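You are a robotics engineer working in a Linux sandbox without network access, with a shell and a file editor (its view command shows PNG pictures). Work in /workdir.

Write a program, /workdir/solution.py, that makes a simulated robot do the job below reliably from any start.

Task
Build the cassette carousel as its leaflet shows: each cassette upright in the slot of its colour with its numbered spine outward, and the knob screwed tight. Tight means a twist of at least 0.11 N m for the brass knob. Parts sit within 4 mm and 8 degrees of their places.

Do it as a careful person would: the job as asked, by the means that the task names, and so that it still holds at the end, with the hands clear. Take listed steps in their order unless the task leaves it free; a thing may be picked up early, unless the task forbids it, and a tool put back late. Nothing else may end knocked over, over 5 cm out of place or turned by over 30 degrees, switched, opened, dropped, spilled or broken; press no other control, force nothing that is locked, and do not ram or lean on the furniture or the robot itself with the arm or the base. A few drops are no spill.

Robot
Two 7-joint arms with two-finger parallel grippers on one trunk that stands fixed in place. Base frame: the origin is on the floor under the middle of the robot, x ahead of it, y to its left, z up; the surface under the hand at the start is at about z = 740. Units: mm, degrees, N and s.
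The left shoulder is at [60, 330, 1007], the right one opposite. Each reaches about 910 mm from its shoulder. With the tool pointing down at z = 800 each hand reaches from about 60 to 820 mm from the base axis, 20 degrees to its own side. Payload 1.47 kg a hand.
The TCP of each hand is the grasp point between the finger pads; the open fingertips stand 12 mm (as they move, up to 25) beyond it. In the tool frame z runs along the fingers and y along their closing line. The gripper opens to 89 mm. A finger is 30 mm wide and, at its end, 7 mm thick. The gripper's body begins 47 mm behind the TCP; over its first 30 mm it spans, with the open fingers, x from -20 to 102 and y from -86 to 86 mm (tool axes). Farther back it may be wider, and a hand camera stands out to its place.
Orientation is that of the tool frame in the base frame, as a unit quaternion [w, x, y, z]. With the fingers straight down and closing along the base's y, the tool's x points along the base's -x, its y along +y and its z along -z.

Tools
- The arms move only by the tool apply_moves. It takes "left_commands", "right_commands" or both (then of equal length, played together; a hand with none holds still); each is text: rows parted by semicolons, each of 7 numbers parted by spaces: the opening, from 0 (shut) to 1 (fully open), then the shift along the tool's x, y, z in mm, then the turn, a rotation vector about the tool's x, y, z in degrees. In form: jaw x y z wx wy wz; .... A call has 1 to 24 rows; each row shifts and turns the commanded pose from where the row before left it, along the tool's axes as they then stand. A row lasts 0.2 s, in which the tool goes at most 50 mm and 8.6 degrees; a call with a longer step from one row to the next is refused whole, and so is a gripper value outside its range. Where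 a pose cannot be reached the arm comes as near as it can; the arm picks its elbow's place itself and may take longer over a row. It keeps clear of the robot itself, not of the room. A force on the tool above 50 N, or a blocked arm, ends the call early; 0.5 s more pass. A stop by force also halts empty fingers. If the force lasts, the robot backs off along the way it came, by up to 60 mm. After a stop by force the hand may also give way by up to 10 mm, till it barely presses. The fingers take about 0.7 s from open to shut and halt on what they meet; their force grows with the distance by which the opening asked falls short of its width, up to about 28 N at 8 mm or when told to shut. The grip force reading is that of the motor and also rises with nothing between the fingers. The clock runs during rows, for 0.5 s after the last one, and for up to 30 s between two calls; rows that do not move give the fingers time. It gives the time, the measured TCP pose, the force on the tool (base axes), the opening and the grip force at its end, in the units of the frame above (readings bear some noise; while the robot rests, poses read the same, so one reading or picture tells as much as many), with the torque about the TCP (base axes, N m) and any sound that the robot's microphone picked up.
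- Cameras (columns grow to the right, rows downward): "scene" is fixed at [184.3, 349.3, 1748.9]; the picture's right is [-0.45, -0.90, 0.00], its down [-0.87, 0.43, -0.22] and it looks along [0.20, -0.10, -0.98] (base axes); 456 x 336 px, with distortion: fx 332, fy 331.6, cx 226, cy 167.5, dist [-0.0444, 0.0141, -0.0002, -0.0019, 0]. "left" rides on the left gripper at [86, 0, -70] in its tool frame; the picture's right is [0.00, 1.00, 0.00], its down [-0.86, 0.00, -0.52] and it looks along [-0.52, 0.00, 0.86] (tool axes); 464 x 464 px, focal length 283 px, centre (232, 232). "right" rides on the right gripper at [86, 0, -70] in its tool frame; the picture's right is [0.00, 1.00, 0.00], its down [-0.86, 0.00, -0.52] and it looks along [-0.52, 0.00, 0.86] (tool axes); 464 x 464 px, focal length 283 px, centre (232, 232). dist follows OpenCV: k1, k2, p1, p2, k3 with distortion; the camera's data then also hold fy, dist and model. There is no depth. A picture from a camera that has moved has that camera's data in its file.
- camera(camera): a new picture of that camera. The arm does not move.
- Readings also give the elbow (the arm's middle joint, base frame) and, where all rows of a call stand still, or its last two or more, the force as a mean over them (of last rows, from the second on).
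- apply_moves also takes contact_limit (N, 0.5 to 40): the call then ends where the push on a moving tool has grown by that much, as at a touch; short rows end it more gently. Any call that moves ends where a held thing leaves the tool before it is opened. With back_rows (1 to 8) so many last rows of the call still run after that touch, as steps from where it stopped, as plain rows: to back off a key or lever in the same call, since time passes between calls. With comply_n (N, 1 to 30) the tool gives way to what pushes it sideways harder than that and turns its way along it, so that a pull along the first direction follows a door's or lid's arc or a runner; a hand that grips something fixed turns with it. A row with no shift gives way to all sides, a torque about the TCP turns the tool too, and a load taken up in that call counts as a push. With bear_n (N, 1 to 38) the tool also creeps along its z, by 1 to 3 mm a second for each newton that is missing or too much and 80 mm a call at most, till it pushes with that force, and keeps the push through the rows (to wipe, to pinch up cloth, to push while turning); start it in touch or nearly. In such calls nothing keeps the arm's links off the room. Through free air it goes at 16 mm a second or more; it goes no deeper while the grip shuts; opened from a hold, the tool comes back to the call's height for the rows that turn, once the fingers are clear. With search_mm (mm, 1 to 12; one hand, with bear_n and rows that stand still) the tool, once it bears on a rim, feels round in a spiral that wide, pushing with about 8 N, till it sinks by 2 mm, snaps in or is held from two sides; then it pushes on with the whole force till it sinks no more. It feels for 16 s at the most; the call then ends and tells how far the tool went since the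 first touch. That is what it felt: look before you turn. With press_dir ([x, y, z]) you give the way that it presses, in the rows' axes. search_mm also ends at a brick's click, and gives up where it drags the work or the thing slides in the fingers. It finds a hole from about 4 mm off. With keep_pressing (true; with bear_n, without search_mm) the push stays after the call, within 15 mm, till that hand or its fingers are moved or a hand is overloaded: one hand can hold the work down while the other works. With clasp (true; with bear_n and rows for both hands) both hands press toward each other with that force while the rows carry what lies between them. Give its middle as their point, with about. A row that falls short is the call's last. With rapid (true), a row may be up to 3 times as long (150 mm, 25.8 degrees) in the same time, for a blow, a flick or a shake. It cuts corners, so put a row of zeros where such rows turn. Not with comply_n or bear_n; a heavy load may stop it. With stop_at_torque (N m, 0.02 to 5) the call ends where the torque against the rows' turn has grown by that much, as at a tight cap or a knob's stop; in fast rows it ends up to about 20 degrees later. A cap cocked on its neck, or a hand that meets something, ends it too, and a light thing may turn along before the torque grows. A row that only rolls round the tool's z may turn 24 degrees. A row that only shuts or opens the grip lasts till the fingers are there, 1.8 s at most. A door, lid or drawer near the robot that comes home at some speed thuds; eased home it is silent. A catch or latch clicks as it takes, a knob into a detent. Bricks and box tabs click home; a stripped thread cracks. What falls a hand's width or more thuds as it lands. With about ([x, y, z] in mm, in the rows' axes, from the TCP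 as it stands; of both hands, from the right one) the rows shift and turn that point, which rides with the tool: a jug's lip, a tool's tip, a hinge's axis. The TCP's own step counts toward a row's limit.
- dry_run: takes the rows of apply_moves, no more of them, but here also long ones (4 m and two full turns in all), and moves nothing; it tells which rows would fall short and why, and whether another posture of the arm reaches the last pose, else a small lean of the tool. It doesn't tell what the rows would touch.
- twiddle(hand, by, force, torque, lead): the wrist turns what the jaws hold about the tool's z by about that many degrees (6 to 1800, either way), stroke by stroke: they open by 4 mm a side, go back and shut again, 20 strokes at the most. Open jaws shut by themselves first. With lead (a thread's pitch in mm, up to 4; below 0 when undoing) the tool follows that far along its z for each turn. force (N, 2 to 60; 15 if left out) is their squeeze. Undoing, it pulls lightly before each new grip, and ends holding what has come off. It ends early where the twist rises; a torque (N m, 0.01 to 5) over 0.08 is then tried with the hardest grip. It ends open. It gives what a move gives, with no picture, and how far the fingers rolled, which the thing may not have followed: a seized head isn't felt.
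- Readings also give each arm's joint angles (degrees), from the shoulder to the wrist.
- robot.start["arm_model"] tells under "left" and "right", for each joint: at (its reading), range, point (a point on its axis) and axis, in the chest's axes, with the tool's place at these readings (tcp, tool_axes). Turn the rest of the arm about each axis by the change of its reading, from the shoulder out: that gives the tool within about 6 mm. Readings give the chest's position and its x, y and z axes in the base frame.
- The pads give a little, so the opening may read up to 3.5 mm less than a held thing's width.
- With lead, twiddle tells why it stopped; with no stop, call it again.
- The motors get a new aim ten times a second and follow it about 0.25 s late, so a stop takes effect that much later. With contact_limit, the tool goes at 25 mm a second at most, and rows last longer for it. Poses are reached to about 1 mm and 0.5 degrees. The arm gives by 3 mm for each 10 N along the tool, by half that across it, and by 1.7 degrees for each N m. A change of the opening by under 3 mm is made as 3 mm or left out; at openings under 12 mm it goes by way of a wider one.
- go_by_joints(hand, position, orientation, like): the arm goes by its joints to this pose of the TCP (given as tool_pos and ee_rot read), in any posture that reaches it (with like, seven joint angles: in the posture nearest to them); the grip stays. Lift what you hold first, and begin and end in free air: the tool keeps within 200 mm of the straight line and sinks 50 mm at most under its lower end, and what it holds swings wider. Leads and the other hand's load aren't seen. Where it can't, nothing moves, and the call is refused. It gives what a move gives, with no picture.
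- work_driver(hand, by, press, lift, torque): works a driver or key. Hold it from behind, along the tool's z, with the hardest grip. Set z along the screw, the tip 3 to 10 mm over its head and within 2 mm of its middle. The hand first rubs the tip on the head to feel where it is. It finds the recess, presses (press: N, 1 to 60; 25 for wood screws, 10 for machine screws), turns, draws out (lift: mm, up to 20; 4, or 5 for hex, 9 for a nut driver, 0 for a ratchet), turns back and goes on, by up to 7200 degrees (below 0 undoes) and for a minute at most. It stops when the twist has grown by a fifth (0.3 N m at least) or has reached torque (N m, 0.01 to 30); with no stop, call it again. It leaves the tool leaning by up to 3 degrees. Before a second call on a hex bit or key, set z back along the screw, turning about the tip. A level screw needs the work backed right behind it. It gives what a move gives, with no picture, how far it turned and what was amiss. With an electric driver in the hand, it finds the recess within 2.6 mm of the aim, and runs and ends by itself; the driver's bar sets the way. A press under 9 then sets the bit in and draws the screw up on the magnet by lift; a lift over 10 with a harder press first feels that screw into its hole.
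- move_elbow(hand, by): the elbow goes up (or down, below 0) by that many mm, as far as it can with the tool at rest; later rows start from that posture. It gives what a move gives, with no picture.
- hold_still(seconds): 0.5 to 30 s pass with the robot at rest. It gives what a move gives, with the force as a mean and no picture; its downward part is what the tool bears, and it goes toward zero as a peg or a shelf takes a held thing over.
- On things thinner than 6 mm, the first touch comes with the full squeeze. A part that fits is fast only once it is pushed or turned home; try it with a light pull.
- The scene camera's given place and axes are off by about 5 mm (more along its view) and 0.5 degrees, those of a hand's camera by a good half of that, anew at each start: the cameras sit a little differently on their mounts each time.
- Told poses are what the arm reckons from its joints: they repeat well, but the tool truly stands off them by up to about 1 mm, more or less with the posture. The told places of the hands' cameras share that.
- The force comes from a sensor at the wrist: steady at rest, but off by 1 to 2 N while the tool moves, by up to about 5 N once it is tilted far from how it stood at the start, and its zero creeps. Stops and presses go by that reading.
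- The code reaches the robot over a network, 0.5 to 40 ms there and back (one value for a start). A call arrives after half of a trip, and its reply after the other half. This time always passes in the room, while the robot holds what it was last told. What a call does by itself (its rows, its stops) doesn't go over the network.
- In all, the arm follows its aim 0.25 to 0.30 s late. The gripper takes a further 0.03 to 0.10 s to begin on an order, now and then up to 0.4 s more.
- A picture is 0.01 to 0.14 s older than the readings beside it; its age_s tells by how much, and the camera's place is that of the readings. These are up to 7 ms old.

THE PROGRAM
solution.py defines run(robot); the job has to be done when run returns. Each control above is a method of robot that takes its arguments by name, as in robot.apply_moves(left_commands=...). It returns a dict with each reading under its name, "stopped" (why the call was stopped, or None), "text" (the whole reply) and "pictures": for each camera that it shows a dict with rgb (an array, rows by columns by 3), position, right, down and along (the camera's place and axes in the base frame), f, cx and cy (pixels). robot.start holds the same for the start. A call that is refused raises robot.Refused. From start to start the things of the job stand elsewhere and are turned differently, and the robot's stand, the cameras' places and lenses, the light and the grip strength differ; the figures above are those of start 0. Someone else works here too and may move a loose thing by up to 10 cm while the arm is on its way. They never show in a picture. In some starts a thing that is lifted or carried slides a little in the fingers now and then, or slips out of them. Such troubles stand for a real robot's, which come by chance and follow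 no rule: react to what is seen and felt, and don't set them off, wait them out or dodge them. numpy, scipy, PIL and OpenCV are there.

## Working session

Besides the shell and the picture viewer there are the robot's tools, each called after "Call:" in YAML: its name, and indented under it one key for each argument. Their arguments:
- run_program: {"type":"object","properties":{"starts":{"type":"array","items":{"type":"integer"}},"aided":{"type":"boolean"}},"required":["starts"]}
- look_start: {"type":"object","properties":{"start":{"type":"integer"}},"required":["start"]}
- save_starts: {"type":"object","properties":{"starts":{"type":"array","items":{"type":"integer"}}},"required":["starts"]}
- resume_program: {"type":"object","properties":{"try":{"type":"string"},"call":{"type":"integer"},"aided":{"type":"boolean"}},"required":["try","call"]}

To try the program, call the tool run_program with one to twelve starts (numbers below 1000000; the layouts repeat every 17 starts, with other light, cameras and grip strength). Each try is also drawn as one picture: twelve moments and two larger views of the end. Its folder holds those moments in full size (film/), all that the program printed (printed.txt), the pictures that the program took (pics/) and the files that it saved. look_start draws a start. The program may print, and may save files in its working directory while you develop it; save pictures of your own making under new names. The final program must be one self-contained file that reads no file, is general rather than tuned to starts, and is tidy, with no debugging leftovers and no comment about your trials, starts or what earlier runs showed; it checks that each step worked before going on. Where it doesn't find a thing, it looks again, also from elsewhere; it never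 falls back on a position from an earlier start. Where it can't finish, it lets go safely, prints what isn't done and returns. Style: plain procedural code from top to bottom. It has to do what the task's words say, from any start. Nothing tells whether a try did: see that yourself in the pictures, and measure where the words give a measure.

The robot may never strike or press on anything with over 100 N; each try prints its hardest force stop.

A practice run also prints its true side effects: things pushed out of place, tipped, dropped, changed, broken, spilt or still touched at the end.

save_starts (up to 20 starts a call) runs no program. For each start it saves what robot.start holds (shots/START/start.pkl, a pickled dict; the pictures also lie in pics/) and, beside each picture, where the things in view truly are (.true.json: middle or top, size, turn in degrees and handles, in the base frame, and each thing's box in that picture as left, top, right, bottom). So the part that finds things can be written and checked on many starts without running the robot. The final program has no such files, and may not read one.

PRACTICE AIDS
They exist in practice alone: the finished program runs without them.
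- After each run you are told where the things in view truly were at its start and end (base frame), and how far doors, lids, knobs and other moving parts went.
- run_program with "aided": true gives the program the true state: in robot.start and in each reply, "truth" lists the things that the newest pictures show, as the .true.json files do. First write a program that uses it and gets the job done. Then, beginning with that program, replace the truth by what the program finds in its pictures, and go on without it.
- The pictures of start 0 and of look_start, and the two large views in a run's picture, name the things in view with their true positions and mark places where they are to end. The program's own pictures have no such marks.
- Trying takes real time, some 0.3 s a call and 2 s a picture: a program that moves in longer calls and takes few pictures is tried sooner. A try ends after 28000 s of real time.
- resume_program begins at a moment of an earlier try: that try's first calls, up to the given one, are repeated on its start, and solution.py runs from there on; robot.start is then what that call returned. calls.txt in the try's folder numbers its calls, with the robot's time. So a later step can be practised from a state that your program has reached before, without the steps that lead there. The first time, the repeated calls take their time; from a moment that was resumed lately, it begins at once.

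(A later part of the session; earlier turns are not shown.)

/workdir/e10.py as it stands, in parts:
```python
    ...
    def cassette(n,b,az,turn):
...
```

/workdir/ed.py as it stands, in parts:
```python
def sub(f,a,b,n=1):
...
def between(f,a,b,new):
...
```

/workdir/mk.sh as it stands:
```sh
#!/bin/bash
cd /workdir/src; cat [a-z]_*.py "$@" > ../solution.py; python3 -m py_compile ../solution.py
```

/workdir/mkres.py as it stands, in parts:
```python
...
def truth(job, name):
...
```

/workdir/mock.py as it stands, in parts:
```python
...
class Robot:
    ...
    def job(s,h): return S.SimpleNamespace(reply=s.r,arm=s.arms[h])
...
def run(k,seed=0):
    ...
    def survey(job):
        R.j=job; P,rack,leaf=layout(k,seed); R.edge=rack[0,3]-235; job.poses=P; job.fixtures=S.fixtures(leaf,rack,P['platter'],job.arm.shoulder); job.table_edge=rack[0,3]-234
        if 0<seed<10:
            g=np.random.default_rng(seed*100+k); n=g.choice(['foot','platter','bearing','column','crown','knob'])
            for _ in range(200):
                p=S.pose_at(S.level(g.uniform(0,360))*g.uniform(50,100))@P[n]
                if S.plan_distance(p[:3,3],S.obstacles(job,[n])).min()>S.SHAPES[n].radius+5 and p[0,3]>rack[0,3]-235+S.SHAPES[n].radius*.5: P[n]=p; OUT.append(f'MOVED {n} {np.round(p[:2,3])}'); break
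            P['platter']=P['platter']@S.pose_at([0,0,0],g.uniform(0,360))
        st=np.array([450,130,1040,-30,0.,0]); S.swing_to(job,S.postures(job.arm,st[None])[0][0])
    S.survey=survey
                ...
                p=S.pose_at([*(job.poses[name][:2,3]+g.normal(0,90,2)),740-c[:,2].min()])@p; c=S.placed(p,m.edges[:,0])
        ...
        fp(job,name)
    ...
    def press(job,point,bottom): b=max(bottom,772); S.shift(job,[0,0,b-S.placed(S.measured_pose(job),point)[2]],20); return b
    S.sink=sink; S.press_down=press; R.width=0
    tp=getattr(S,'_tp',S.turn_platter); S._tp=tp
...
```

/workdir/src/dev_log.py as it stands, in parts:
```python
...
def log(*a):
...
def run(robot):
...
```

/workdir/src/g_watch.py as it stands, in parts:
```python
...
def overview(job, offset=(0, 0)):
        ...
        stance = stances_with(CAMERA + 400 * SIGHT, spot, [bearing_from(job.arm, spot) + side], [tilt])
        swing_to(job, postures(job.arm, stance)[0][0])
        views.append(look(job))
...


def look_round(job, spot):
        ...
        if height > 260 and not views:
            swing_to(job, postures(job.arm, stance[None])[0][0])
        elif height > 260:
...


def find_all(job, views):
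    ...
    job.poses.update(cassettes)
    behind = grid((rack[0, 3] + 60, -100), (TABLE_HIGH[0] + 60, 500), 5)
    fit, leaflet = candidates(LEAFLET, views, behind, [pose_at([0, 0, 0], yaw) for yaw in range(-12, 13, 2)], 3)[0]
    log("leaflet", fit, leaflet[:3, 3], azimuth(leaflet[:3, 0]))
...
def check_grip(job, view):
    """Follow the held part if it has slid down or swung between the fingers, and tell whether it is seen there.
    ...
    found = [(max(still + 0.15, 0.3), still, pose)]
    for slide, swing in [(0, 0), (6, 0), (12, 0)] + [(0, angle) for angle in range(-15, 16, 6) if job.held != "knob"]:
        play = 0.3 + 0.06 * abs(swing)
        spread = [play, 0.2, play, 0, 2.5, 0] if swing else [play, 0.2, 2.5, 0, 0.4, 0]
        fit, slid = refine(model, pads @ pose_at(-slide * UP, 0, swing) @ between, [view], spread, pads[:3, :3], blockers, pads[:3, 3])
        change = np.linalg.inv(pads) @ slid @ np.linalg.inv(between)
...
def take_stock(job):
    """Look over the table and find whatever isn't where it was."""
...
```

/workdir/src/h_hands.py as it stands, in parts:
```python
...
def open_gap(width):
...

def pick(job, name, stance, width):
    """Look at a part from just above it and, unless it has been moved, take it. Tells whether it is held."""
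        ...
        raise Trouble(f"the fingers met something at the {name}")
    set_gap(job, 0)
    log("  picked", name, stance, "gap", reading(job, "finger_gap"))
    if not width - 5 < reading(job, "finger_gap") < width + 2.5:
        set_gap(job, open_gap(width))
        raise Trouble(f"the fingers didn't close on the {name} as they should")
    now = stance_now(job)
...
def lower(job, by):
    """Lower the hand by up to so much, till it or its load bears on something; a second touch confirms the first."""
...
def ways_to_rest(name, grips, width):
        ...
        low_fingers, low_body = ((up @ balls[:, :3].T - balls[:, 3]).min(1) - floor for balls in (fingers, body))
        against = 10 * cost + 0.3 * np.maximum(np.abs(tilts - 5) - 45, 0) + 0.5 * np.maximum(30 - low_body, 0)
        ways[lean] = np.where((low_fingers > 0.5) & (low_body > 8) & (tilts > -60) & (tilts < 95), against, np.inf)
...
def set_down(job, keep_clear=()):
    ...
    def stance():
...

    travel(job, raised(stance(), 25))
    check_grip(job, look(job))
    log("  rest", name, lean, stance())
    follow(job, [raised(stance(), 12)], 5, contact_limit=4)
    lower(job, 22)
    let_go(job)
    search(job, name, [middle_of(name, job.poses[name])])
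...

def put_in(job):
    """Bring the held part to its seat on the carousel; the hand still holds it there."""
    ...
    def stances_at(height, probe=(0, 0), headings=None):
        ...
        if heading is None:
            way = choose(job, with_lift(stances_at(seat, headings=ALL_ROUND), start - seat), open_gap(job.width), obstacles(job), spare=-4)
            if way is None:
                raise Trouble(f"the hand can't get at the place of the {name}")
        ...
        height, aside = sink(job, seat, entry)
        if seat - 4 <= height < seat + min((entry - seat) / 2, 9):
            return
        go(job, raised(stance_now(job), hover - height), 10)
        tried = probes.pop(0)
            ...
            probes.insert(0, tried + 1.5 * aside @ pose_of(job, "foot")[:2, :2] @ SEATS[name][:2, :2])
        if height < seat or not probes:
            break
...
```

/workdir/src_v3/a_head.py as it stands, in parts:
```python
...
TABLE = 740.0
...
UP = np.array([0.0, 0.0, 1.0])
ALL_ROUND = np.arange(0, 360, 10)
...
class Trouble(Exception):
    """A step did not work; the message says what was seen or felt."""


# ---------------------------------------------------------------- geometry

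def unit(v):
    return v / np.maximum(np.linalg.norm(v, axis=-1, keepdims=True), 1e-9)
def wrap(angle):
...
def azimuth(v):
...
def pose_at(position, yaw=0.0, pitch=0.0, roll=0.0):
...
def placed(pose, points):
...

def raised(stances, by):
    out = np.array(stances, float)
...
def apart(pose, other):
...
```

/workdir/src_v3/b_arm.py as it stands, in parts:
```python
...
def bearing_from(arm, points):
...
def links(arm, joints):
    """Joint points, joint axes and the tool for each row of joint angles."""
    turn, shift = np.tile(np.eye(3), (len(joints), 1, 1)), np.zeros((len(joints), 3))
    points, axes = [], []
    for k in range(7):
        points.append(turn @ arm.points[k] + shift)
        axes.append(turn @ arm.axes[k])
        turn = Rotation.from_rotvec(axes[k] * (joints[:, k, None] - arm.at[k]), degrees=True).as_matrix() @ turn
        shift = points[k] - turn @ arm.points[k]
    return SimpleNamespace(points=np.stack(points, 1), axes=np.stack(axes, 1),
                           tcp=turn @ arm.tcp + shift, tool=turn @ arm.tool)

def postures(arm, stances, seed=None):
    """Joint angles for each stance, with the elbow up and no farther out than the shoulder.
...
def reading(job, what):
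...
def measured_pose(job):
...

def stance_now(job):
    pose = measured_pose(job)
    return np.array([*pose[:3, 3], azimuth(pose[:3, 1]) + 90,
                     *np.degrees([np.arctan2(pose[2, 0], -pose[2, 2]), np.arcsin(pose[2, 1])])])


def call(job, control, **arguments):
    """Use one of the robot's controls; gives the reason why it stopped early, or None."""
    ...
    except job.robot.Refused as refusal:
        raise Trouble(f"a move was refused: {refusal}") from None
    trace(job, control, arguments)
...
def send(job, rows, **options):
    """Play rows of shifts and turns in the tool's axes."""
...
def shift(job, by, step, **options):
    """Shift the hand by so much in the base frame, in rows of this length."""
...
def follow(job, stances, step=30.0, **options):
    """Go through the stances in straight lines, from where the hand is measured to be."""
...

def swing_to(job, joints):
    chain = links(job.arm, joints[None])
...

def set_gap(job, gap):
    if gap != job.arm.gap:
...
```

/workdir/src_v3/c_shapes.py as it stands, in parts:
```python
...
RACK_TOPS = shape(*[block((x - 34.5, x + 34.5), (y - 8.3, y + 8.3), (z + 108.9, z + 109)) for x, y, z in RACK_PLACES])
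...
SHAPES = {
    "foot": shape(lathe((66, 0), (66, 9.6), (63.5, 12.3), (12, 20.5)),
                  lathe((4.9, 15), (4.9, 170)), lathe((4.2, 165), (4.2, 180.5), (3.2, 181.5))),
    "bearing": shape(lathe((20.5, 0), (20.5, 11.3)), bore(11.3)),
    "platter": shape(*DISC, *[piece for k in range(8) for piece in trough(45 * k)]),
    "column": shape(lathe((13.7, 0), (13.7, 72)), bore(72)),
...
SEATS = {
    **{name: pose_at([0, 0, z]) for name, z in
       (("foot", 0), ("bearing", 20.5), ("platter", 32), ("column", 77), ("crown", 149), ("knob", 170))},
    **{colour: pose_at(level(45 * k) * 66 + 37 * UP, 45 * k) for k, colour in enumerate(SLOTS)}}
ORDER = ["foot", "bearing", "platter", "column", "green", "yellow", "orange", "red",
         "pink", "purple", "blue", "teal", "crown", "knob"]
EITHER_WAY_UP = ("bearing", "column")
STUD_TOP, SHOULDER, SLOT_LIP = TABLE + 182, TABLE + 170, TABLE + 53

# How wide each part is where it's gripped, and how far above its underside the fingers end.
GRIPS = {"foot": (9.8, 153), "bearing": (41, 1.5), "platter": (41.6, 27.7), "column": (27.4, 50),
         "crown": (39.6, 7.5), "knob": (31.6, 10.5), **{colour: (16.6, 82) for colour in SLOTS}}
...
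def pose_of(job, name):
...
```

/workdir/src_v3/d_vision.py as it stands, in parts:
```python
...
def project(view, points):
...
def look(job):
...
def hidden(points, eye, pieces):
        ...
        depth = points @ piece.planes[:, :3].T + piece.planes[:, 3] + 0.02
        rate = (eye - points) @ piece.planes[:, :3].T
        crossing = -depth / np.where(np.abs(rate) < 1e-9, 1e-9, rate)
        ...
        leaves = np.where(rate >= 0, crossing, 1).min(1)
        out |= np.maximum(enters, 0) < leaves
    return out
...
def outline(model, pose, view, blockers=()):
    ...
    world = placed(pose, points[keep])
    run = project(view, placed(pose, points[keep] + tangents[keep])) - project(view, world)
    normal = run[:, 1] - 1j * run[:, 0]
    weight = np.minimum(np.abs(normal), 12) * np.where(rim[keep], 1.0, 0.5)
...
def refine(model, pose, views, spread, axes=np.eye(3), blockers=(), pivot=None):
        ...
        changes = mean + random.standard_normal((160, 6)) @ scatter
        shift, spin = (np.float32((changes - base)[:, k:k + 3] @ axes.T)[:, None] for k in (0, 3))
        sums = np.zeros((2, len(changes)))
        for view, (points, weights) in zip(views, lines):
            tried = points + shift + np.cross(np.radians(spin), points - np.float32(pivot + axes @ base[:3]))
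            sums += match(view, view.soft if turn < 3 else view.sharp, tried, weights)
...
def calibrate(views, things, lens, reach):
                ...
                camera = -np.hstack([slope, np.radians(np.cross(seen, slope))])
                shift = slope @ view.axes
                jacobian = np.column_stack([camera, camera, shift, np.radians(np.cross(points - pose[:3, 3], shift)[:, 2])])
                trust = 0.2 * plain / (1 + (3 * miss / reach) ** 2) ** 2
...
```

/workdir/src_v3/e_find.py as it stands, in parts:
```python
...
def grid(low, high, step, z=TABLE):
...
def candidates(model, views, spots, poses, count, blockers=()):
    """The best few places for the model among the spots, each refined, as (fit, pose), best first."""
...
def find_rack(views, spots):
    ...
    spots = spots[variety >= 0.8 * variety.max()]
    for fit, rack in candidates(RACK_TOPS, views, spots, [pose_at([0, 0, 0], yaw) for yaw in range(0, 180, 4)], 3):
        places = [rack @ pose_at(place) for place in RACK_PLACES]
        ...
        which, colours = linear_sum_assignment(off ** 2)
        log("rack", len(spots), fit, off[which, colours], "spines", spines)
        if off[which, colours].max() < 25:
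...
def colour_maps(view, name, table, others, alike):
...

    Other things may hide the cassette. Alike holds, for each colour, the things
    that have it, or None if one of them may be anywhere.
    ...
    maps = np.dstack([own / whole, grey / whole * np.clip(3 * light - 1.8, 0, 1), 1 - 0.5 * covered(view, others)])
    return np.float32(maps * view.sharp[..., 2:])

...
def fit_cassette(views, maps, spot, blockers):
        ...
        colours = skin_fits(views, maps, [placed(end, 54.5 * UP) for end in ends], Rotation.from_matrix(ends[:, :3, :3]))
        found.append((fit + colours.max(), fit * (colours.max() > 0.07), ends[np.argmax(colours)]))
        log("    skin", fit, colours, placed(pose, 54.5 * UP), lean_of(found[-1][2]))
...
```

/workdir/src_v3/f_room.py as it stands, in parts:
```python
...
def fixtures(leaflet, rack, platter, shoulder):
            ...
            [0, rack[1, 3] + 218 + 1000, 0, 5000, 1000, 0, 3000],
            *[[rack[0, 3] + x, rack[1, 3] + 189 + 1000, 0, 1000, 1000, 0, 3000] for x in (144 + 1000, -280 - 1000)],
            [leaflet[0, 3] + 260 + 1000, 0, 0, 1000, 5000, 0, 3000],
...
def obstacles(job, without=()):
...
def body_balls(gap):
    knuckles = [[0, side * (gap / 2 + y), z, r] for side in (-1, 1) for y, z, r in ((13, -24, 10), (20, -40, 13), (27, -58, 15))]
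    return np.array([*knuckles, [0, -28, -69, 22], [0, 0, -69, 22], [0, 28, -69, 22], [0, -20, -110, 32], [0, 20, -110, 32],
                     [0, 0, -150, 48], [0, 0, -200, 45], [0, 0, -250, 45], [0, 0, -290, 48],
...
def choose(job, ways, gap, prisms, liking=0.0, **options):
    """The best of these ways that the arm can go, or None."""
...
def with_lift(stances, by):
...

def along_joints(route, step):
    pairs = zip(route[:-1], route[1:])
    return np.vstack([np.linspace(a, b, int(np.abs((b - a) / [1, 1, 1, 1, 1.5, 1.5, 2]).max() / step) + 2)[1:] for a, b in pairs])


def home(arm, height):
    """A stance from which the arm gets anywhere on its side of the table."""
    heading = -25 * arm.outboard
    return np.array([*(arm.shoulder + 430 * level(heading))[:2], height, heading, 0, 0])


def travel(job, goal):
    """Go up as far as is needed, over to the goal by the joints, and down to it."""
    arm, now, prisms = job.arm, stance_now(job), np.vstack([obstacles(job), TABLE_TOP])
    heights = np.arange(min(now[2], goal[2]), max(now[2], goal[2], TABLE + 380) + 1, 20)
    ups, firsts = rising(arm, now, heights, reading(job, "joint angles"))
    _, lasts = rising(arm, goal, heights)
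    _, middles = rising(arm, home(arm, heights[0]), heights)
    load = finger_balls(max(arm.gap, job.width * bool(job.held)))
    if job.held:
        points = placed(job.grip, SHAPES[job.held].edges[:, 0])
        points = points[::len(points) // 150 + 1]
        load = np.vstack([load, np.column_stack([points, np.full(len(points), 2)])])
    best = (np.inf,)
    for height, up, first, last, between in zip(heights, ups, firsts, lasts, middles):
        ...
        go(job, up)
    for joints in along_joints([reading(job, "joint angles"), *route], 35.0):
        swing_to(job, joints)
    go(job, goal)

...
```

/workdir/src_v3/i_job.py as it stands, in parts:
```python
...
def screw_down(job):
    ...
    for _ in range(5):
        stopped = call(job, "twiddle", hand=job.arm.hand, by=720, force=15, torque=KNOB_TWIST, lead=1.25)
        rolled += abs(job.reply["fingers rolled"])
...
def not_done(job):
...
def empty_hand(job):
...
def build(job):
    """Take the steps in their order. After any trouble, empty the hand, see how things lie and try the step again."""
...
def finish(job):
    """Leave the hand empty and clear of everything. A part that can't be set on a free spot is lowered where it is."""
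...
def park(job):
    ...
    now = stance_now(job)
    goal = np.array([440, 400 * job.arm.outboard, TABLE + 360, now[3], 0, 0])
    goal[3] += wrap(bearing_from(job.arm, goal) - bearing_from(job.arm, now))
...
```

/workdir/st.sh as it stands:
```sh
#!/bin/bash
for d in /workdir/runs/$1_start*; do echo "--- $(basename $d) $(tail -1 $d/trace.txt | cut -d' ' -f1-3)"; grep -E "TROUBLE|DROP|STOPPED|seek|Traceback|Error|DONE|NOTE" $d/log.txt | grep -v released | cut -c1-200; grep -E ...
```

```bash
cd /workdir && cp -r src src_v3b && cat > e13.py <<'EOF'
from ed import *
sub('a_head.py','''what was seen or felt."""
''','''what was seen or felt."""


class Refusal(Trouble):
    """The robot would not make a move."""
''')
sub('b_arm.py','''    turn, shift = np.tile(np.eye(3), (len(joints), 1, 1)), np.zeros((len(joints), 3))''','''    turn, offset = np.tile(np.eye(3), (len(joints), 1, 1)), np.zeros((len(joints), 3))''')
sub('b_arm.py','arm.points[k] + shift)','arm.points[k] + offset)')
sub('b_arm.py','        shift = points[k]','        offset = points[k]')
sub('b_arm.py','arm.tcp + shift,','arm.tcp + offset,')
between('b_arm.py','def stance_now','def call','''def stance_now(job):
    pose = measured_pose(job)
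    return stance_of(pose[:3, 3], pose[:3, :3])


''')
sub('a_head.py','def raised(','''def stance_of(tcp, axes):
    return np.array([*tcp, azimuth(axes[:, 1]) + 90, *np.degrees([np.arctan2(axes[2, 0], -axes[2, 2]), np.arcsin(axes[2, 1])])])


def raised(''')
sub('b_arm.py','raise Trouble(f"a move was refused','raise Refusal(f"a move was refused')
between('b_arm.py','def swing_to','def set_gap','''def along_joints(route, step):
    pairs = zip(route[:-1], route[1:])
    return np.vstack([np.linspace(a, b, int(np.abs((b - a) / [1, 1, 1, 1, 1.5, 1.5, 2]).max() / step) + 2)[1:] for a, b in pairs])


def swing(job, route):
    """Go through these postures by the joints. Where the robot refuses that, rows lead the tool the same way."""
    chain = links(job.arm, route)
    for k, joints in enumerate(route):
        x, y, z, w = Rotation.from_matrix(chain.tool[k]).as_quat().tolist()
        try:
            stopped = call(job, "go_by_joints", hand=job.arm.hand, position=chain.tcp[k].tolist(),
                           orientation=[w, x, y, z], like=joints.tolist())
        except Refusal:
            rest = links(job.arm, along_joints([reading(job, "joint angles"), *route[k:]], 4.0))
            log("    NOTE by rows", reading(job, "joint angles"), route[-1])
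            stopped = follow(job, list(map(stance_of, rest.tcp, rest.tool)))
            if not stopped:
                return
        if stopped:
            raise Trouble(f"the arm was stopped on its way: {stopped}")


''')
between('f_room.py','def along_joints','def home','')
sub('f_room.py','''    for joints in along_joints([reading(job, "joint angles"), *route], 35.0):
        swing_to(job, joints)
''','''    swing(job, along_joints([reading(job, "joint angles"), *route], 35.0))
''')
sub('g_watch.py','swing_to(job, postures(job.arm, stance)[0][0])','swing(job, postures(job.arm, stance)[0])')
sub('g_watch.py','swing_to(job, postures(job.arm, stance[None])[0][0])','swing(job, postures(job.arm, stance[None])[0])')
# shadows
between('d_vision.py','        rate = (eye - points)','        out |= np.maximum(enters','''        climb = (eye - points) @ piece.planes[:, :3].T
        crossing = -depth / np.where(np.abs(climb) < 1e-9, 1e-9, climb)
        enters = np.where(climb < 0, crossing, 0).max(1)
        leaves = np.where(climb >= 0, crossing, 1).min(1)
''')
sub('d_vision.py','    run = project(view, placed(pose, points[keep] + tangents','    stretch = project(view, placed(pose, points[keep] + tangents')
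sub('d_vision.py','run[:, 1] - 1j * run[:, 0]','stretch[:, 1] - 1j * stretch[:, 0]')
sub('d_vision.py','        shift, spin = (','        slide, spin = (')
sub('d_vision.py','points + shift + np.cross','points + slide + np.cross')
sub('d_vision.py','shift = slope @ view.axes','slide = slope @ view.axes')
sub('d_vision.py','camera, camera, shift, np.radians(np.cross(points - pose[:3, 3], shift)','camera, camera, slide, np.radians(np.cross(points - pose[:3, 3], slide)')
sub('e_find.py','for fit, rack in candidates(RACK_TOPS','for _, rack in candidates(RACK_TOPS')
sub('e_find.py','len(spots), fit, off','len(spots), off')
sub('g_watch.py','    behind = grid(','    beyond = grid(')
sub('g_watch.py','LEAFLET, views, behind,','LEAFLET, views, beyond,')
# glare
sub('e_find.py','''    Other things may hide the cassette. Alike''','''    Other things or glare may hide the cassette. Alike''')
sub('e_find.py','return np.float32(maps * view.sharp[..., 2:])','''maps[view.rgb.max(-1) > 246, 1:] *= [0, 0.1]
    return np.float32(maps * view.sharp[..., 2:])''')
sub('e_find.py','(colours.max() > 0.07)','(colours.max() > 0.04)')
# sill, palm, park
sub('f_room.py','''            *[[rack[0, 3] + x,''','''            [0, rack[1, 3] + 189 + 1000, 0, 5000, 1000, 0, TABLE + 80],
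            *[[rack[0, 3] + x,''')
sub('f_room.py','''    return np.array([*knuckles, [0, -28''','''    corners = [[x, y, -57, 10] for x in (-10, 10) for y in (-42, 42)]
    return np.array([*knuckles, *corners, [0, -28''')
sub('i_job.py','[440, 400 * job.arm.outboard,','[280, 540 * job.arm.outboard,')
# set down
sub('h_hands.py','''    travel(job, raised(stance(), 25))
    check_grip(job, look(job))
    log("  rest", name, lean, stance())
    follow(job, [raised(stance(), 12)], 5, contact_limit=4)
    lower(job, 22)
''','''    hover = 10 + 0.6 * SHAPES[name].height
    travel(job, raised(stance(), hover))
    check_grip(job, look(job))
    log("  rest", name, lean, stance())
    follow(job, [raised(stance(), hover - 5)], 5, contact_limit=4)
    lower(job, hover + 5)
''')
sub('h_hands.py','''        against = 10 * cost +''','''        top_heavy = np.sum(up * (grips[:, :3, 2] * SHAPES[name].height / 2 + grips[:, :3, 3] - 12 * UP), 1)
        against = 10 * cost + 0.3 * np.maximum(top_heavy + 15, 0) * (lean == 0)
        against +=''')
# knob
sub('h_hands.py','def put_in(job):','''def thread_takes(job):
    """Turn the held knob while it bears lightly on the stud, and try with a light pull whether it has caught."""
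    count = int(np.clip(reading(job, "joint angles")[6] + 160, 24, 290) / 24)
    send(job, [[0, 0, 0, 0, 0, 24]] * count, bear_n=4, comply_n=1.5)
    low = stance_now(job)[2]
    shift(job, 6 * UP, 0.5, contact_limit=7)
    log("  thread", count, pose_of(job, "knob")[:3, 3] - job.poses["foot"][:3, 3], "rose", stance_now(job)[2] - low, reading(job, "wrist_force"))
    return stance_now(job)[2] < low + 1.5


def put_in(job):''')
sub('h_hands.py','''            way = choose(job, with_lift(stances_at(seat, headings=ALL_ROUND), start - seat), open_gap(job.width), obstacles(job), spare=-4)
''','''            options = stances_at(seat, headings=ALL_ROUND)
            wound_up = 0.2 * wrap(options[:, 3] - bearing_from(job.arm, options)) * (name == "knob")
            way = choose(job, with_lift(options, start - seat), open_gap(job.width), obstacles(job), wound_up, spare=-4)
''')
sub('h_hands.py','''        if seat - 4 <= height < seat + min((entry - seat) / 2, 9):
            return
''','''        if height >= seat - 4 and (thread_takes(job) if name == "knob" else height < seat + min((entry - seat) / 2, 9)):
            return
        if name == "knob":
            heading = None
''')
sub('h_hands.py','''        if height < seat or not probes:''','''        if height < seat - 4 or not probes:''')
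sub('g_watch.py','''    for slide, swing in [''','''    for slide, angle in [''')
sub('g_watch.py','0.06 * abs(swing)','0.06 * abs(angle)')
sub('g_watch.py','0] if swing else','0] if angle else')
sub('g_watch.py','UP, 0, swing) @','UP, 0, angle) @')
EOF
python3 e13.py && sed -i 's/S.swing_to(job,S.postures(job.arm,st\[None\])\[0\]\[0\])/S.swing(job,S.postures(job.arm,st[None])[0])/; s/S.sink=sink;/S.sink=sink; S.thread_takes=lambda job:OUT.append(f"WARN J7 {S.reading(job,chr(106)+chr(111)+chr(105)+chr(110)+chr(116)+chr(32)+chr(97)+chr(110)+chr(103)+chr(108)+chr(101)+chr(115))[6]:.0f}") or True;/' mock.py && python3 final.py && ./mk.sh dev_log.py && (OMP_NUM_THREADS=1 python3 mock.py 0 0 1 2 3 4 5 6 7 8 & OMP_NUM_THREADS=1 python3 mock.py 0 9 10 11 12 13 14 15 16; wait) | cut -c1-220
```

```text
unused top ['run']
2036 lines; longest 140
0 0 calls 575 17s least 18.9 via 0 ['WARN J7 148'] DONE [] turns ['-60'] re kno:-20>-20.0/0
9 0 calls 616 18s least 18.8 via 0 ['WARN J7 154'] DONE [] turns ['-60', '-60', '60', '60', '60'] re kno:0>0.0/0
10 0 calls 515 9s least 19.1 via 0 ['WARN J7 149'] DONE [] turns [] re 
1 0 calls 681 22s least 18.5 via 0 ['WARN J7 148'] DONE [] turns ['-60', '-60', '60', '60', '60'] re col:30>30.0/0 cro:0>0.0/0
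11 0 calls 600 12s least 19.2 via 0 ['WARN J7 150'] DONE [] turns ['-60', '60', '60', '60'] re 
2 0 calls 585 16s least 19.9 via 1 ['WARN J7 153'] DONE [] turns ['-60'] re kno:30>30.0/0
12 0 calls 673 19s least 19.9 via 1 ['WARN J7 152'] DONE [] turns ['-60', '-60', '60', '60', '60', '60'] re kno:-20>-20.0/0
3 0 calls 562 11s least 19.9 via 0 ['WARN J7 152'] DONE [] turns ['60', '60', '60', '60'] re 
13 0 calls 638 16s least 19.7 via 0 ['WARN J7 154'] DONE [] turns ['60', '60', '60', '60', '60', '60'] re kno:-20>-20.0/0
14 0 calls 515 9s least 19.8 via 0 ['WARN J7 146'] DONE [] turns [] re 
4 0 calls 651 20s least 13.6 via 2 ['WARN J7 152'] DONE [] turns ['-60'] re cro:0>0.0/0 tea:-10>-10.0/0
15 0 calls 606 12s least 19.0 via 0 ['WARN J7 151'] DONE [] turns ['-60', '-60', '60', '60', '60'] re 
5 0 calls 551 11s least 19.5 via 0 ['WARN J7 144'] DONE [] turns ['-60', '-60'] re 
6 0 calls 580 11s least 19.6 via 0 ['WARN J7 150'] DONE [] turns ['-60', '-60', '60', '60', '60'] re 
16 0 calls 639 18s least 19.4 via 0 ['WARN J7 150'] DONE [] turns ['-60', '-60', '-60', '-60'] re col:30>30.0/0
7 0 calls 552 9s least 19.9 via 0 ['WARN J7 147'] DONE [] turns ['-60', '-60'] re 
8 0 calls 665 18s least 19.9 via 0 ['WARN J7 149'] DONE [] turns ['60', '60', '60', '60', '60'] re kno:30>30.0/0
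```

```bash
cd /workdir && cat > e14.py <<'EOF'
from ed import *
sub('h_hands.py','def pick(job, name, stance, width):','''def unscrew(job):
    """Undo a knob that sits on the stud; the fingers end shut on it."""
    for _ in range(3):
        stopped = call(job, "twiddle", hand=job.arm.hand, by=-1080, force=30, lead=-PITCH)
        log("  unscrew", stopped, job.reply["fingers rolled"], reading(job, "finger_gap"), reading(job, "tool_pos"))
        if reading(job, "finger_gap") < GRIPS["knob"][0] + 2:
            return
    raise Trouble("the knob doesn't come off")


def pick(job, name, stance, width):''')
sub('h_hands.py','''    set_gap(job, 0)
    log("  picked"''','''    set_gap(job, 0)
    if name == "knob" and pose[2, 3] > SHOULDER - 5 and apart(pose, job.poses["foot"] @ SEATS[name]) < 15:
        unscrew(job)
        stance, pose = stance_now(job), pose_at(pose[:3, 3] + (stance_now(job) - stance)[:3])
    log("  picked"''')
sub('c_shapes.py','TABLE + 170, TABLE + 53\n','TABLE + 170, TABLE + 53\nPITCH = 1.25                                                                       # of the stud\'s thread\n')
sub('i_job.py','lead=1.25','lead=PITCH')
EOF
python3 e14.py; cat > x3.py <<'EOF'
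def experiment(job):
    for n in ('red','blue'): ORDER.remove(n); job.built.remove(n); del job.poses[n]
    ORDER.remove('orange'); job.lost.clear(); job.poses.pop('orange',0)
    log('takes', thread_takes(job), truth(job,'knob'))
    job.held=None; job.poses['knob']=measured_pose(job)@job.grip; job.lost.add('knob')
    call(job,'twiddle',hand='left',by=360,lead=1.25); job.arm.gap=None; set_gap(job,47); log(truth(job,'knob'))
    empty_hand(job); take_stock(job); build(job); finish(job); log('DONE',not_done(job))
EOF
python3 mkres.py 031_start19/p169 x3.py
```

```text
(no output)
```

Call:
resume_program:
  try: "031_start19"
  call: 1266
  aided: true

```text
start 19: the program ran to its end; ended at 2121 s after 100 calls; force stops 0; side effects: carousel tape orange on the floor; carousel tape green was dropped, not set down; carousel tape orange was dropped, not set down; carousel tape blue was dropped, not set down; picture: runs/035_start19/film.png
truly, at the start (base frame, mm): carousel foot middle [586.0, 102.0, 831.0], turned -112.0 degrees; brass bearing middle [431.0, 84.0, 745.0], turned -126.0 degrees; carousel platter middle [703.0, -145.0, 763.0], turned -86.0 degrees; red cassette case middle [702.0, 348.0, 798.0], turned -90.0 degrees; orange cassette case middle [598.0, 302.0, 798.0], turned -90.0 degrees; yellow cassette case middle [702.0, 256.0, 798.0], turned -90.0 degrees; green cassette case middle [598.0, 394.0, 798.0], turned -90.0 degrees; teal cassette case middle [598.0, 256.0, 798.0], turned -90.0 degrees; blue cassette case middle [702.0, 302.0, 798.0], turned -90.0 degrees; purple cassette case middle [598.0, 348.0, 798.0], turned -90.0 degrees; pink cassette case middle [702.0, 394.0, 798.0], turned -90.0 degrees; carousel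 column middle [493.0, 384.0, 776.0], turned -35.0 degrees; carousel crown middle [479.0, -74.0, 750.0], turned 22.0 degrees; brass knob middle [802.0, 411.0, 755.0], turned -110.0 degrees; lantern post middle [505.0, -317.0, 828.0], turned -90.0 degrees
truly, at the end (base frame, mm): carousel platter middle [586.0, 102.0, 794.0], turned 163.0 degrees; red cassette case middle [828.0, 338.0, 748.0], turned -95.0 degrees; orange cassette case middle [181.0, 244.0, 8.0], turned 18.0 degrees; yellow cassette case middle [523.0, 122.0, 832.0], turned -106.0 degrees; green cassette case middle [528.0, 72.0, 831.0], turned -62.0 degrees; teal cassette case middle [567.0, 39.0, 831.0], turned -17.0 degrees; blue cassette case middle [618.0, 43.0, 839.0], turned 28.0 degrees; purple cassette case middle [650.0, 84.0, 831.0], turned 74.0 degrees; pink cassette case middle [644.0, 134.0, 831.0], turned 118.0 degrees; carousel crown middle [587.0, 102.0, 899.0], turned 22.0 degrees; brass knob middle [586.0, 102.0, 925.0], turned -28.0 degrees; lantern post middle [505.0, -421.0, 828.0], turned 0.0 degrees; lantern post middle [505.0, -369.0, 828.0], turned 90.0 degrees; lantern post middle [505.0, -473.0, 828.0], turned -90.0 degrees; lantern post middle [505.0, -317.0, 828.0], turned -90.0 degrees; paper panel middle [623.0, -350.0, 811.0], turned -90.0 degrees
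```

```bash
cd /workdir && grep -v -E " pic |travel" runs/035_start19/log.txt | cut -c1-200
```

```text
    ! apply_moves call 2  the force on the tool changed by as much as  [-0.9  0.6 -2.7]
  thread 12 [  0.9  -1.1 176.7] rose 0. [-0.9  0.6 -2.7]
takes True ['[586.0, 102.0, 932.0] y-79.0 t0 z[917.0, 948.0]']
['[586.0, 102.0, 931.0] y-79.0 t0 z[916.0, 947.0]']
  stock foot 0.73 [586.7 102.9 740. ]
  rough knob 0.75 [586.7 102.2 932.2] 0.
    round [(0.0, 0), (0.83, 2), (0.73, 26), (0.71, 37), (0.53, 72), (0.53, 99), (0.58, 140), (0.51, 173)]
  examined knob 0.83 [586.4 102.5 931.5] lean 0. x [1. 0. 0.]
== knob 1835.3
foot [586.7 102.9 740. ] spare 94.6 reach 573.4
  relocate knob 0.82 [586.8 102.7 916. ] 0.01 moved [0.37 0.14]
    ! twiddle call 52 it has come off its thread and is still held [-0.1  0.4 -2.1]
  unscrew it has come off its thread and is still held -780. 31.7 [587.1 103.  958. ]
  picked knob [587.1 103.  958.  140.2  -0.1  -1. ] gap 31.7
  relocate foot 0.89 [586.5 103.3 740. ] 73.6 moved [-0.16  0.44]
  grip knob 0.53 0.53 [0. 0. 0.] 1.1
  aim knob [ 0.5  -0.35] (0, 0)
    sink 921.5 [-0.3 -0.4  0.5]
    ! apply_moves call 62  the force on the tool changed by as much as  [-0.4 -0.6 -0.4]
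    sink 918.4 [-0.4 -0.9  1.3]
    ! apply_moves call 64  the force on the tool changed by as much as  [ 0.3  0.  -1. ]
  thread 12 [  0.5  -1.1 177.3] rose 0. [ 0.3  0.  -1. ]
  twiddle 914.7 None 720. [-0.04 -0.03  0.  ]
  twiddle 912.6 None 1440. [ 0.   -0.01  0.  ]
    ! twiddle call 67 the twist at the wrist rose to the torque ask [ 0.   0.2 -0.8]
  twiddle 911.9 the twist at the wrist rose to the torque asked for 1855. [ 0.   -0.01  0.  ]
== tightening the knob 2073.
  inspect foot 0.75 0.6
  inspect green 0.96 [-0.55  1.2  -0.46]
  inspect yellow 0.99 [-0.45  0.19 -0.14]
  inspect pink 1.05 [-0.61  0.23  0.25]
  inspect purple 1.01 [-0.06  0.48 -0.02]
  inspect teal 1.04 [-0.42 -0.41 -0.86]
  inspect crown 0.81 [ 0.25 -0.86 -0.77]
  inspect knob 0.79 [-0.5  -0.36  0.41]
  relocate foot 0.86 [587.1 102.9 740. ] 73.3 moved [ 0.09 -0.02]
    ! twiddle call 92 the twist at the wrist rose to the torque ask [-0.1  0.2 -0.9]
  twiddle 909.7 the twist at the wrist rose to the torque asked for 1. [-0.01 -0.02  0.  ]
DONE []
```

```bash
cd /workdir && sed -i 's/^KINDS = .*/KINDS = ["bearing","platter","column","crown","knob"]/' src/dev_drop.py && ./mk.sh dev_log.py dev_drop.py && cp -r src src_v4
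```

```text
(no output)
```

Call:
run_program:
  starts: [22,27,28,29,30,31]
  aided: true

```text
start 22: the program ran to its end; ended at 1123 s after 716 calls; force stops 0; side effects: none; picture: runs/036_start22/film.png
truly, at the start (base frame, mm): carousel foot middle [610.0, 86.0, 831.0], turned -171.0 degrees; brass bearing middle [757.0, 137.0, 745.0], turned 64.0 degrees; carousel platter middle [687.0, -142.0, 763.0], turned -107.0 degrees; red cassette case middle [702.0, 348.0, 798.0], turned -90.0 degrees; orange cassette case middle [598.0, 302.0, 798.0], turned -90.0 degrees; yellow cassette case middle [702.0, 256.0, 798.0], turned -90.0 degrees; green cassette case middle [598.0, 394.0, 798.0], turned -90.0 degrees; teal cassette case middle [598.0, 256.0, 798.0], turned -90.0 degrees; blue cassette case middle [702.0, 302.0, 798.0], turned -90.0 degrees; purple cassette case middle [598.0, 348.0, 798.0], turned -90.0 degrees; pink cassette case middle [702.0, 394.0, 798.0], turned -90.0 degrees; carousel column middle [727.0, 211.0, 776.0], turned -136.0 degrees; carousel crown middle [487.0, -137.0, 750.0], turned -83.0 degrees; brass knob middle [460.0, 291.0, 755.0], turned 149.0 degrees; lantern post middle [505.0, -317.0, 828.0], turned -90.0 degrees; paper panel middle [623.0, -350.0, 811.0], turned -90.0 degrees
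truly, at the end (base frame, mm): carousel platter middle [610.0, 86.0, 794.0], turned -156.0 degrees; red cassette case middle [702.0, 348.0, 798.0], turned -90.0 degrees; orange cassette case middle [549.0, 110.0, 831.0], turned -111.0 degrees; yellow cassette case middle [551.0, 59.0, 831.0], turned -66.0 degrees; green cassette case middle [586.0, 24.0, 831.0], turned -21.0 degrees; teal cassette case middle [598.0, 256.0, 798.0], turned -90.0 degrees; blue cassette case middle [702.0, 302.0, 798.0], turned -90.0 degrees; purple cassette case middle [598.0, 348.0, 798.0], turned -90.0 degrees; pink cassette case middle [702.0, 394.0, 798.0], turned -90.0 degrees; carousel crown middle [609.0, 86.0, 899.0], turned -32.0 degrees; brass knob middle [610.0, 86.0, 925.0], turned -56.0 degrees; lantern post middle [505.0, -473.0, 828.0], turned -90.0 degrees; lantern post middle [505.0, -421.0, 828.0], turned 0.0 degrees; lantern post middle [505.0, -369.0, 828.0], turned 90.0 degrees; brass post cap middle [475.0, -575.0, 753.0], turned 90.0 degrees; lantern post middle [505.0, -317.0, 828.0], turned -90.0 degrees

start 27: the program ran to its end; ended at 1660 s after 1053 calls; force stops 0; side effects: none; picture: runs/036_start27/film.png
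truly, at the start (base frame, mm): carousel foot middle [497.0, 182.0, 831.0], turned 136.0 degrees; brass bearing middle [316.0, 184.0, 745.0], turned -119.0 degrees; carousel platter middle [498.0, -53.0, 763.0], turned -177.0 degrees; red cassette case middle [502.0, 448.0, 798.0], turned -90.0 degrees; orange cassette case middle [398.0, 402.0, 798.0], turned -90.0 degrees; yellow cassette case middle [502.0, 356.0, 798.0], turned -90.0 degrees; green cassette case middle [398.0, 494.0, 798.0], turned -90.0 degrees; teal cassette case middle [398.0, 356.0, 798.0], turned -90.0 degrees; blue cassette case middle [502.0, 402.0, 798.0], turned -90.0 degrees; purple cassette case middle [398.0, 448.0, 798.0], turned -90.0 degrees; pink cassette case middle [502.0, 494.0, 798.0], turned -90.0 degrees; carousel column middle [344.0, -45.0, 776.0], turned -53.0 degrees; carousel crown middle [306.0, 86.0, 750.0], turned 84.0 degrees; brass knob middle [278.0, 516.0, 755.0], turned -79.0 degrees; paper panel middle [467.0, -250.0, 811.0], turned -90.0 degrees; paper panel middle [423.0, -250.0, 811.0], turned -90.0 degrees
truly, at the end (base frame, mm): carousel foot middle [497.0, 182.0, 831.0], turned 136.0 degrees; carousel platter middle [497.0, 182.0, 794.0], turned 170.0 degrees; red cassette case middle [502.0, 448.0, 798.0], turned -90.0 degrees; orange cassette case middle [460.0, 236.0, 831.0], turned -145.0 degrees; yellow cassette case middle [433.0, 194.0, 831.0], turned -100.0 degrees; green cassette case middle [444.0, 145.0, 831.0], turned -55.0 degrees; teal cassette case middle [398.0, 356.0, 798.0], turned -90.0 degrees; blue cassette case middle [502.0, 402.0, 798.0], turned -90.0 degrees; purple cassette case middle [398.0, 448.0, 798.0], turned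 -89.0 degrees; pink cassette case middle [502.0, 494.0, 798.0], turned -90.0 degrees; carousel column middle [497.0, 182.0, 853.0], turned -38.0 degrees; carousel crown middle [498.0, 183.0, 899.0], turned 83.0 degrees; brass knob middle [407.0, 422.0, 773.0], turned -22.0 degrees; brass post cap middle [275.0, -475.0, 753.0], turned 90.0 degrees; brass post cap middle [335.0, -495.0, 753.0], turned 90.0 degrees; lantern base middle [455.0, -430.0, 764.0], turned -90.0 degrees

start 28: the program ran to its end; ended at 1043 s after 660 calls; force stops 0; side effects: none; picture: runs/036_start28/film.png
truly, at the start (base frame, mm): carousel foot middle [719.0, 219.0, 831.0], turned -53.0 degrees; brass bearing middle [579.0, 223.0, 745.0], turned -5.0 degrees; carousel platter middle [599.0, -47.0, 763.0], turned -158.0 degrees; red cassette case middle [702.0, 448.0, 798.0], turned -90.0 degrees; orange cassette case middle [598.0, 402.0, 798.0], turned -90.0 degrees; yellow cassette case middle [702.0, 356.0, 798.0], turned -90.0 degrees; green cassette case middle [598.0, 494.0, 798.0], turned -90.0 degrees; teal cassette case middle [598.0, 356.0, 798.0], turned -90.0 degrees; blue cassette case middle [702.0, 402.0, 798.0], turned -90.0 degrees; purple cassette case middle [598.0, 448.0, 798.0], turned -90.0 degrees; pink cassette case middle [702.0, 494.0, 798.0], turned -90.0 degrees; carousel column middle [512.0, 383.0, 776.0], turned -137.0 degrees; carousel crown middle [478.0, 182.0, 750.0], turned -3.0 degrees; brass knob middle [478.0, 551.0, 755.0], turned 171.0 degrees; lantern post middle [505.0, -217.0, 828.0], turned -90.0 degrees; lantern post middle [505.0, -269.0, 828.0], turned 90.0 degrees
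truly, at the end (base frame, mm): carousel platter middle [710.0, 219.0, 794.0], turned -82.0 degrees; red cassette case middle [702.0, 448.0, 798.0], turned -90.0 degrees; orange cassette case middle [702.0, 284.0, 831.0], turned -173.0 degrees; yellow cassette case middle [657.0, 260.0, 831.0], turned -127.0 degrees; green cassette case middle [645.0, 211.0, 831.0], turned -83.0 degrees; teal cassette case middle [598.0, 355.0, 798.0], turned -90.0 degrees; blue cassette case middle [702.0, 402.0, 798.0], turned -90.0 degrees; purple cassette case middle [598.0, 448.0, 798.0], turned -90.0 degrees; pink cassette case middle [702.0, 494.0, 798.0], turned -90.0 degrees; carousel crown middle [710.0, 220.0, 899.0], turned -65.0 degrees; brass knob middle [710.0, 219.0, 925.0], turned 23.0 degrees; lantern post middle [505.0, -373.0, 828.0], turned -90.0 degrees; brass post cap middle [475.0, -475.0, 753.0], turned 90.0 degrees; lantern post middle [505.0, -321.0, 828.0], turned 0.0 degrees; brass post cap middle [535.0, -495.0, 753.0], turned 90.0 degrees

start 29: the program ran to its end; ended at 1238 s after 723 calls; force stops 0; side effects: none; picture: runs/036_start29/film.png
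truly, at the start (base frame, mm): carousel foot middle [723.0, 192.0, 831.0], turned 148.0 degrees; brass bearing middle [590.0, 265.0, 745.0], turned -9.0 degrees; carousel platter middle [705.0, -64.0, 763.0], turned -93.0 degrees; red cassette case middle [752.0, 448.0, 798.0], turned -90.0 degrees; orange cassette case middle [648.0, 402.0, 798.0], turned -90.0 degrees; yellow cassette case middle [752.0, 356.0, 798.0], turned -90.0 degrees; green cassette case middle [648.0, 494.0, 798.0], turned -90.0 degrees; teal cassette case middle [648.0, 356.0, 798.0], turned -90.0 degrees; blue cassette case middle [752.0, 402.0, 798.0], turned -90.0 degrees; purple cassette case middle [648.0, 448.0, 798.0], turned -90.0 degrees; pink cassette case middle [752.0, 494.0, 798.0], turned -90.0 degrees; carousel column middle [512.0, 349.0, 776.0], turned 83.0 degrees; carousel crown middle [532.0, 17.0, 750.0], turned 177.0 degrees; brass knob middle [550.0, 172.0, 755.0], turned 43.0 degrees; lantern post middle [555.0, -217.0, 828.0], turned -90.0 degrees; lantern post middle [555.0, -269.0, 828.0], turned 90.0 degrees
truly, at the end (base frame, mm): carousel foot middle [647.0, 162.0, 831.0], turned 150.0 degrees; brass bearing middle [647.0, 162.0, 766.0], turned -40.0 degrees; carousel platter middle [564.0, -40.0, 766.0], turned 52.0 degrees; red cassette case middle [752.0, 448.0, 798.0], turned -90.0 degrees; orange cassette case middle [648.0, 402.0, 798.0], turned -90.0 degrees; yellow cassette case middle [752.0, 356.0, 798.0], turned -90.0 degrees; green cassette case middle [648.0, 494.0, 798.0], turned -90.0 degrees; teal cassette case middle [648.0, 356.0, 798.0], turned -90.0 degrees; blue cassette case middle [752.0, 402.0, 798.0], turned -90.0 degrees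; purple cassette case middle [648.0, 448.0, 798.0], turned -90.0 degrees; pink cassette case middle [752.0, 494.0, 798.0], turned -90.0 degrees; carousel column middle [512.0, 349.0, 776.0], turned 83.0 degrees; carousel crown middle [519.0, 5.0, 750.0], turned 175.0 degrees; brass post cap middle [525.0, -475.0, 753.0], turned 90.0 degrees

start 30: the program ran to its end; ended at 538 s after 323 calls; force stops 0; side effects: none; picture: runs/036_start30/film.png
truly, at the start (base frame, mm): carousel foot middle [652.0, 71.0, 831.0], turned -168.0 degrees; brass bearing middle [502.0, 446.0, 745.0], turned -70.0 degrees; carousel platter middle [687.0, -158.0, 763.0], turned -14.0 degrees; red cassette case middle [702.0, 348.0, 798.0], turned -90.0 degrees; orange cassette case middle [598.0, 302.0, 798.0], turned -90.0 degrees; yellow cassette case middle [702.0, 256.0, 798.0], turned -90.0 degrees; green cassette case middle [598.0, 394.0, 798.0], turned -90.0 degrees; teal cassette case middle [598.0, 256.0, 798.0], turned -90.0 degrees; blue cassette case middle [702.0, 302.0, 798.0], turned -90.0 degrees; purple cassette case middle [598.0, 348.0, 798.0], turned -90.0 degrees; pink cassette case middle [702.0, 394.0, 798.0], turned -90.0 degrees; carousel column middle [491.0, 332.0, 776.0], turned -128.0 degrees; carousel crown middle [483.0, -57.0, 750.0], turned 157.0 degrees; brass knob middle [643.0, 206.0, 755.0], turned 55.0 degrees; lantern post middle [505.0, -317.0, 828.0], turned -90.0 degrees; lantern post middle [505.0, -369.0, 828.0], turned 90.0 degrees
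truly, at the end (base frame, mm): carousel foot middle [652.0, 71.0, 831.0], turned -168.0 degrees; brass bearing middle [651.0, 71.0, 765.0], turned 9.0 degrees; carousel platter middle [664.0, 14.0, 844.0], turned 0.0 degrees; red cassette case middle [702.0, 348.0, 798.0], turned -90.0 degrees; orange cassette case middle [598.0, 302.0, 798.0], turned -90.0 degrees; yellow cassette case middle [702.0, 256.0, 798.0], turned -90.0 degrees; green cassette case middle [598.0, 394.0, 798.0], turned -90.0 degrees; teal cassette case middle [598.0, 256.0, 798.0], turned -90.0 degrees; blue cassette case middle [702.0, 302.0, 798.0], turned -90.0 degrees; purple cassette case middle [598.0, 348.0, 798.0], turned -90.0 degrees; pink cassette case middle [702.0, 394.0, 798.0], turned -90.0 degrees; carousel column middle [491.0, 332.0, 776.0], turned -128.0 degrees; carousel crown middle [483.0, -57.0, 750.0], turned 157.0 degrees; brass knob middle [501.0, 181.0, 755.0], turned 74.0 degrees; lantern post middle [505.0, -473.0, 828.0], turned -90.0 degrees; lantern post middle [505.0, -421.0, 828.0], turned 0.0 degrees

start 31: the program ran to its end; ended at 1341 s after 919 calls; force stops 0; side effects: none; picture: runs/036_start31/film.png
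truly, at the start (base frame, mm): carousel foot middle [568.0, 87.0, 831.0], turned -10.0 degrees; brass bearing middle [420.0, 146.0, 745.0], turned 93.0 degrees; carousel platter middle [595.0, -131.0, 763.0], turned 93.0 degrees; red cassette case middle [602.0, 348.0, 798.0], turned -90.0 degrees; orange cassette case middle [498.0, 302.0, 798.0], turned -90.0 degrees; yellow cassette case middle [602.0, 256.0, 798.0], turned -90.0 degrees; green cassette case middle [498.0, 394.0, 798.0], turned -90.0 degrees; teal cassette case middle [498.0, 256.0, 798.0], turned -90.0 degrees; blue cassette case middle [602.0, 302.0, 798.0], turned -90.0 degrees; purple cassette case middle [498.0, 348.0, 798.0], turned -90.0 degrees; pink cassette case middle [602.0, 394.0, 798.0], turned -90.0 degrees; carousel column middle [400.0, 222.0, 776.0], turned 129.0 degrees; carousel crown middle [406.0, -120.0, 750.0], turned -137.0 degrees; brass knob middle [406.0, 356.0, 755.0], turned 178.0 degrees; paper panel middle [523.0, -350.0, 811.0], turned -90.0 degrees; paper panel middle [567.0, -350.0, 811.0], turned -90.0 degrees
truly, at the end (base frame, mm): carousel foot middle [568.0, 87.0, 831.0], turned -10.0 degrees; carousel platter middle [568.0, 87.0, 794.0], turned 81.0 degrees; red cassette case middle [602.0, 348.0, 798.0], turned -90.0 degrees; orange cassette case middle [621.0, 126.0, 831.0], turned 125.0 degrees; yellow cassette case middle [579.0, 152.0, 831.0], turned 171.0 degrees; green cassette case middle [529.0, 140.0, 831.0], turned -144.0 degrees; teal cassette case middle [501.0, 256.0, 798.0], turned -90.0 degrees; blue cassette case middle [602.0, 302.0, 798.0], turned -90.0 degrees; purple cassette case middle [498.0, 348.0, 798.0], turned -90.0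 degrees; pink cassette case middle [602.0, 394.0, 798.0], turned -90.0 degrees; carousel column middle [568.0, 87.0, 853.0], turned 5.0 degrees; carousel crown middle [567.0, 87.0, 899.0], turned -83.0 degrees; brass knob middle [389.0, 220.0, 755.0], turned -125.0 degrees; lantern post middle [405.0, -473.0, 828.0], turned -90.0 degrees; lantern post middle [405.0, -421.0, 828.0], turned 0.0 degrees; lantern post middle [405.0, -369.0, 828.0], turned 90.0 degrees
```

```bash
cd /workdir && ./st.sh 036 | grep -v "grip knob"
```

```text
--- 036_start22 716 1122.6 1268
DROP platter from [ 688.1 -144.2  892.5] foot [609.8  87.2]
DROP column from [612.7  84.7 952.2] foot [610.6  85.2]
DROP crown from [ 489.7 -140.   921.6] foot [610.4  85.7]
DROP knob from [607.3  86.2 944.5] foot [610.6  86.1]
DONE []
  grip platter 0.54 0.54 [0. 0. 0.] 0.27
  grip platter 0.54 0.54 [0. 0. 0.] 0.28
  grip platter 0.54 0.54 [0. 0. 0.] 0.32
  grip platter 0.53 0.53 [0. 0. 0.] 0.16
  grip platter 0.53 0.53 [0. 0. 0.] 0.21
--- 036_start27 1053 1659.7 1847
DROP bearing from [500.9 183.7 944.7] foot [497.7 183.1]
TROUBLE the platter left the fingers
DROP column from [497.4 185.3 944.7] foot [497.7 182.9]
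TROUBLE the orange left the fingers
DROP knob from [422.2 402.2 918.2] foot [497.5 184. ]
TROUBLE the knob can't be found
TROUBLE the knob can't be found
TROUBLE the knob can't be found
TROUBLE the knob can't be found
TROUBLE the knob can't be found
DONE ['knob', 'tightening the knob']
  grip platter 0.02 0.51 [  0.4  -0.2 -13.3] 0.34
  grip orange 0.24 1. [-0.3 -0.2 -6. ] 0.46
--- 036_start28 659 1043.2 1250
DROP bearing from [577.9 223.1 826.2] foot [710.6 218.6]
DROP platter from [707.7 218.1 945.3] foot [710.1 219. ]
DROP column from [514.4 379.9 853.6] foot [710.4 218.4]
    NOTE by rows [-20.4   4.8   8.9 164.7 -10.7 -49.1   1.1] [ -5.7 -19.5   8.8 157.2 -87.7  29.4 -60.2]
DROP crown from [477.8 178.9 831.2] foot [710.2 218.9]
DONE []
--- 036_start29 723 1238.2 1568
TROUBLE the fingers didn't close on the foot as they should
DROP platter from [641.7 158.4 944.3] foot [646.6 162. ]
TROUBLE the crown can't be found
TROUBLE the crown can't be found
TROUBLE the crown can't be found
TROUBLE the crown can't be found
TROUBLE the crown can't be found
DONE ['platter', 'column', 'green', 'yellow', 'orange', 'crown', 'knob', 'tightening the knob']
--- 036_start30 323 538.2 875
DROP bearing from [647.7  69.3 943.5] foot [651.1  70.2]
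DROP platter from [650.3  66.  951.2] foot [651.8  70.3]
TROUBLE the platter can't be found
TROUBLE the platter can't be found
TROUBLE the platter can't be found
TROUBLE the platter can't be found
TROUBLE the platter can't be found
DONE ['platter', 'column', 'green', 'yellow', 'orange', 'crown', 'knob', 'tightening the knob']
--- 036_start31 919 1341.1 1701
DROP bearing from [423.3 144.2 868.7] foot [567.8  86.6]
DROP column from [486.  148.9 937.4] foot [567.4  86. ]
DROP crown from [567.5  84.3 943.7] foot [568.1  86. ]
DROP knob from [406.5 354.  908.5] foot [568.   86.1]
TROUBLE the knob can't be found
TROUBLE the knob can't be found
TROUBLE the knob can't be found
TROUBLE the knob can't be found
TROUBLE the knob can't be found
DONE ['knob', 'tightening the knob']
```

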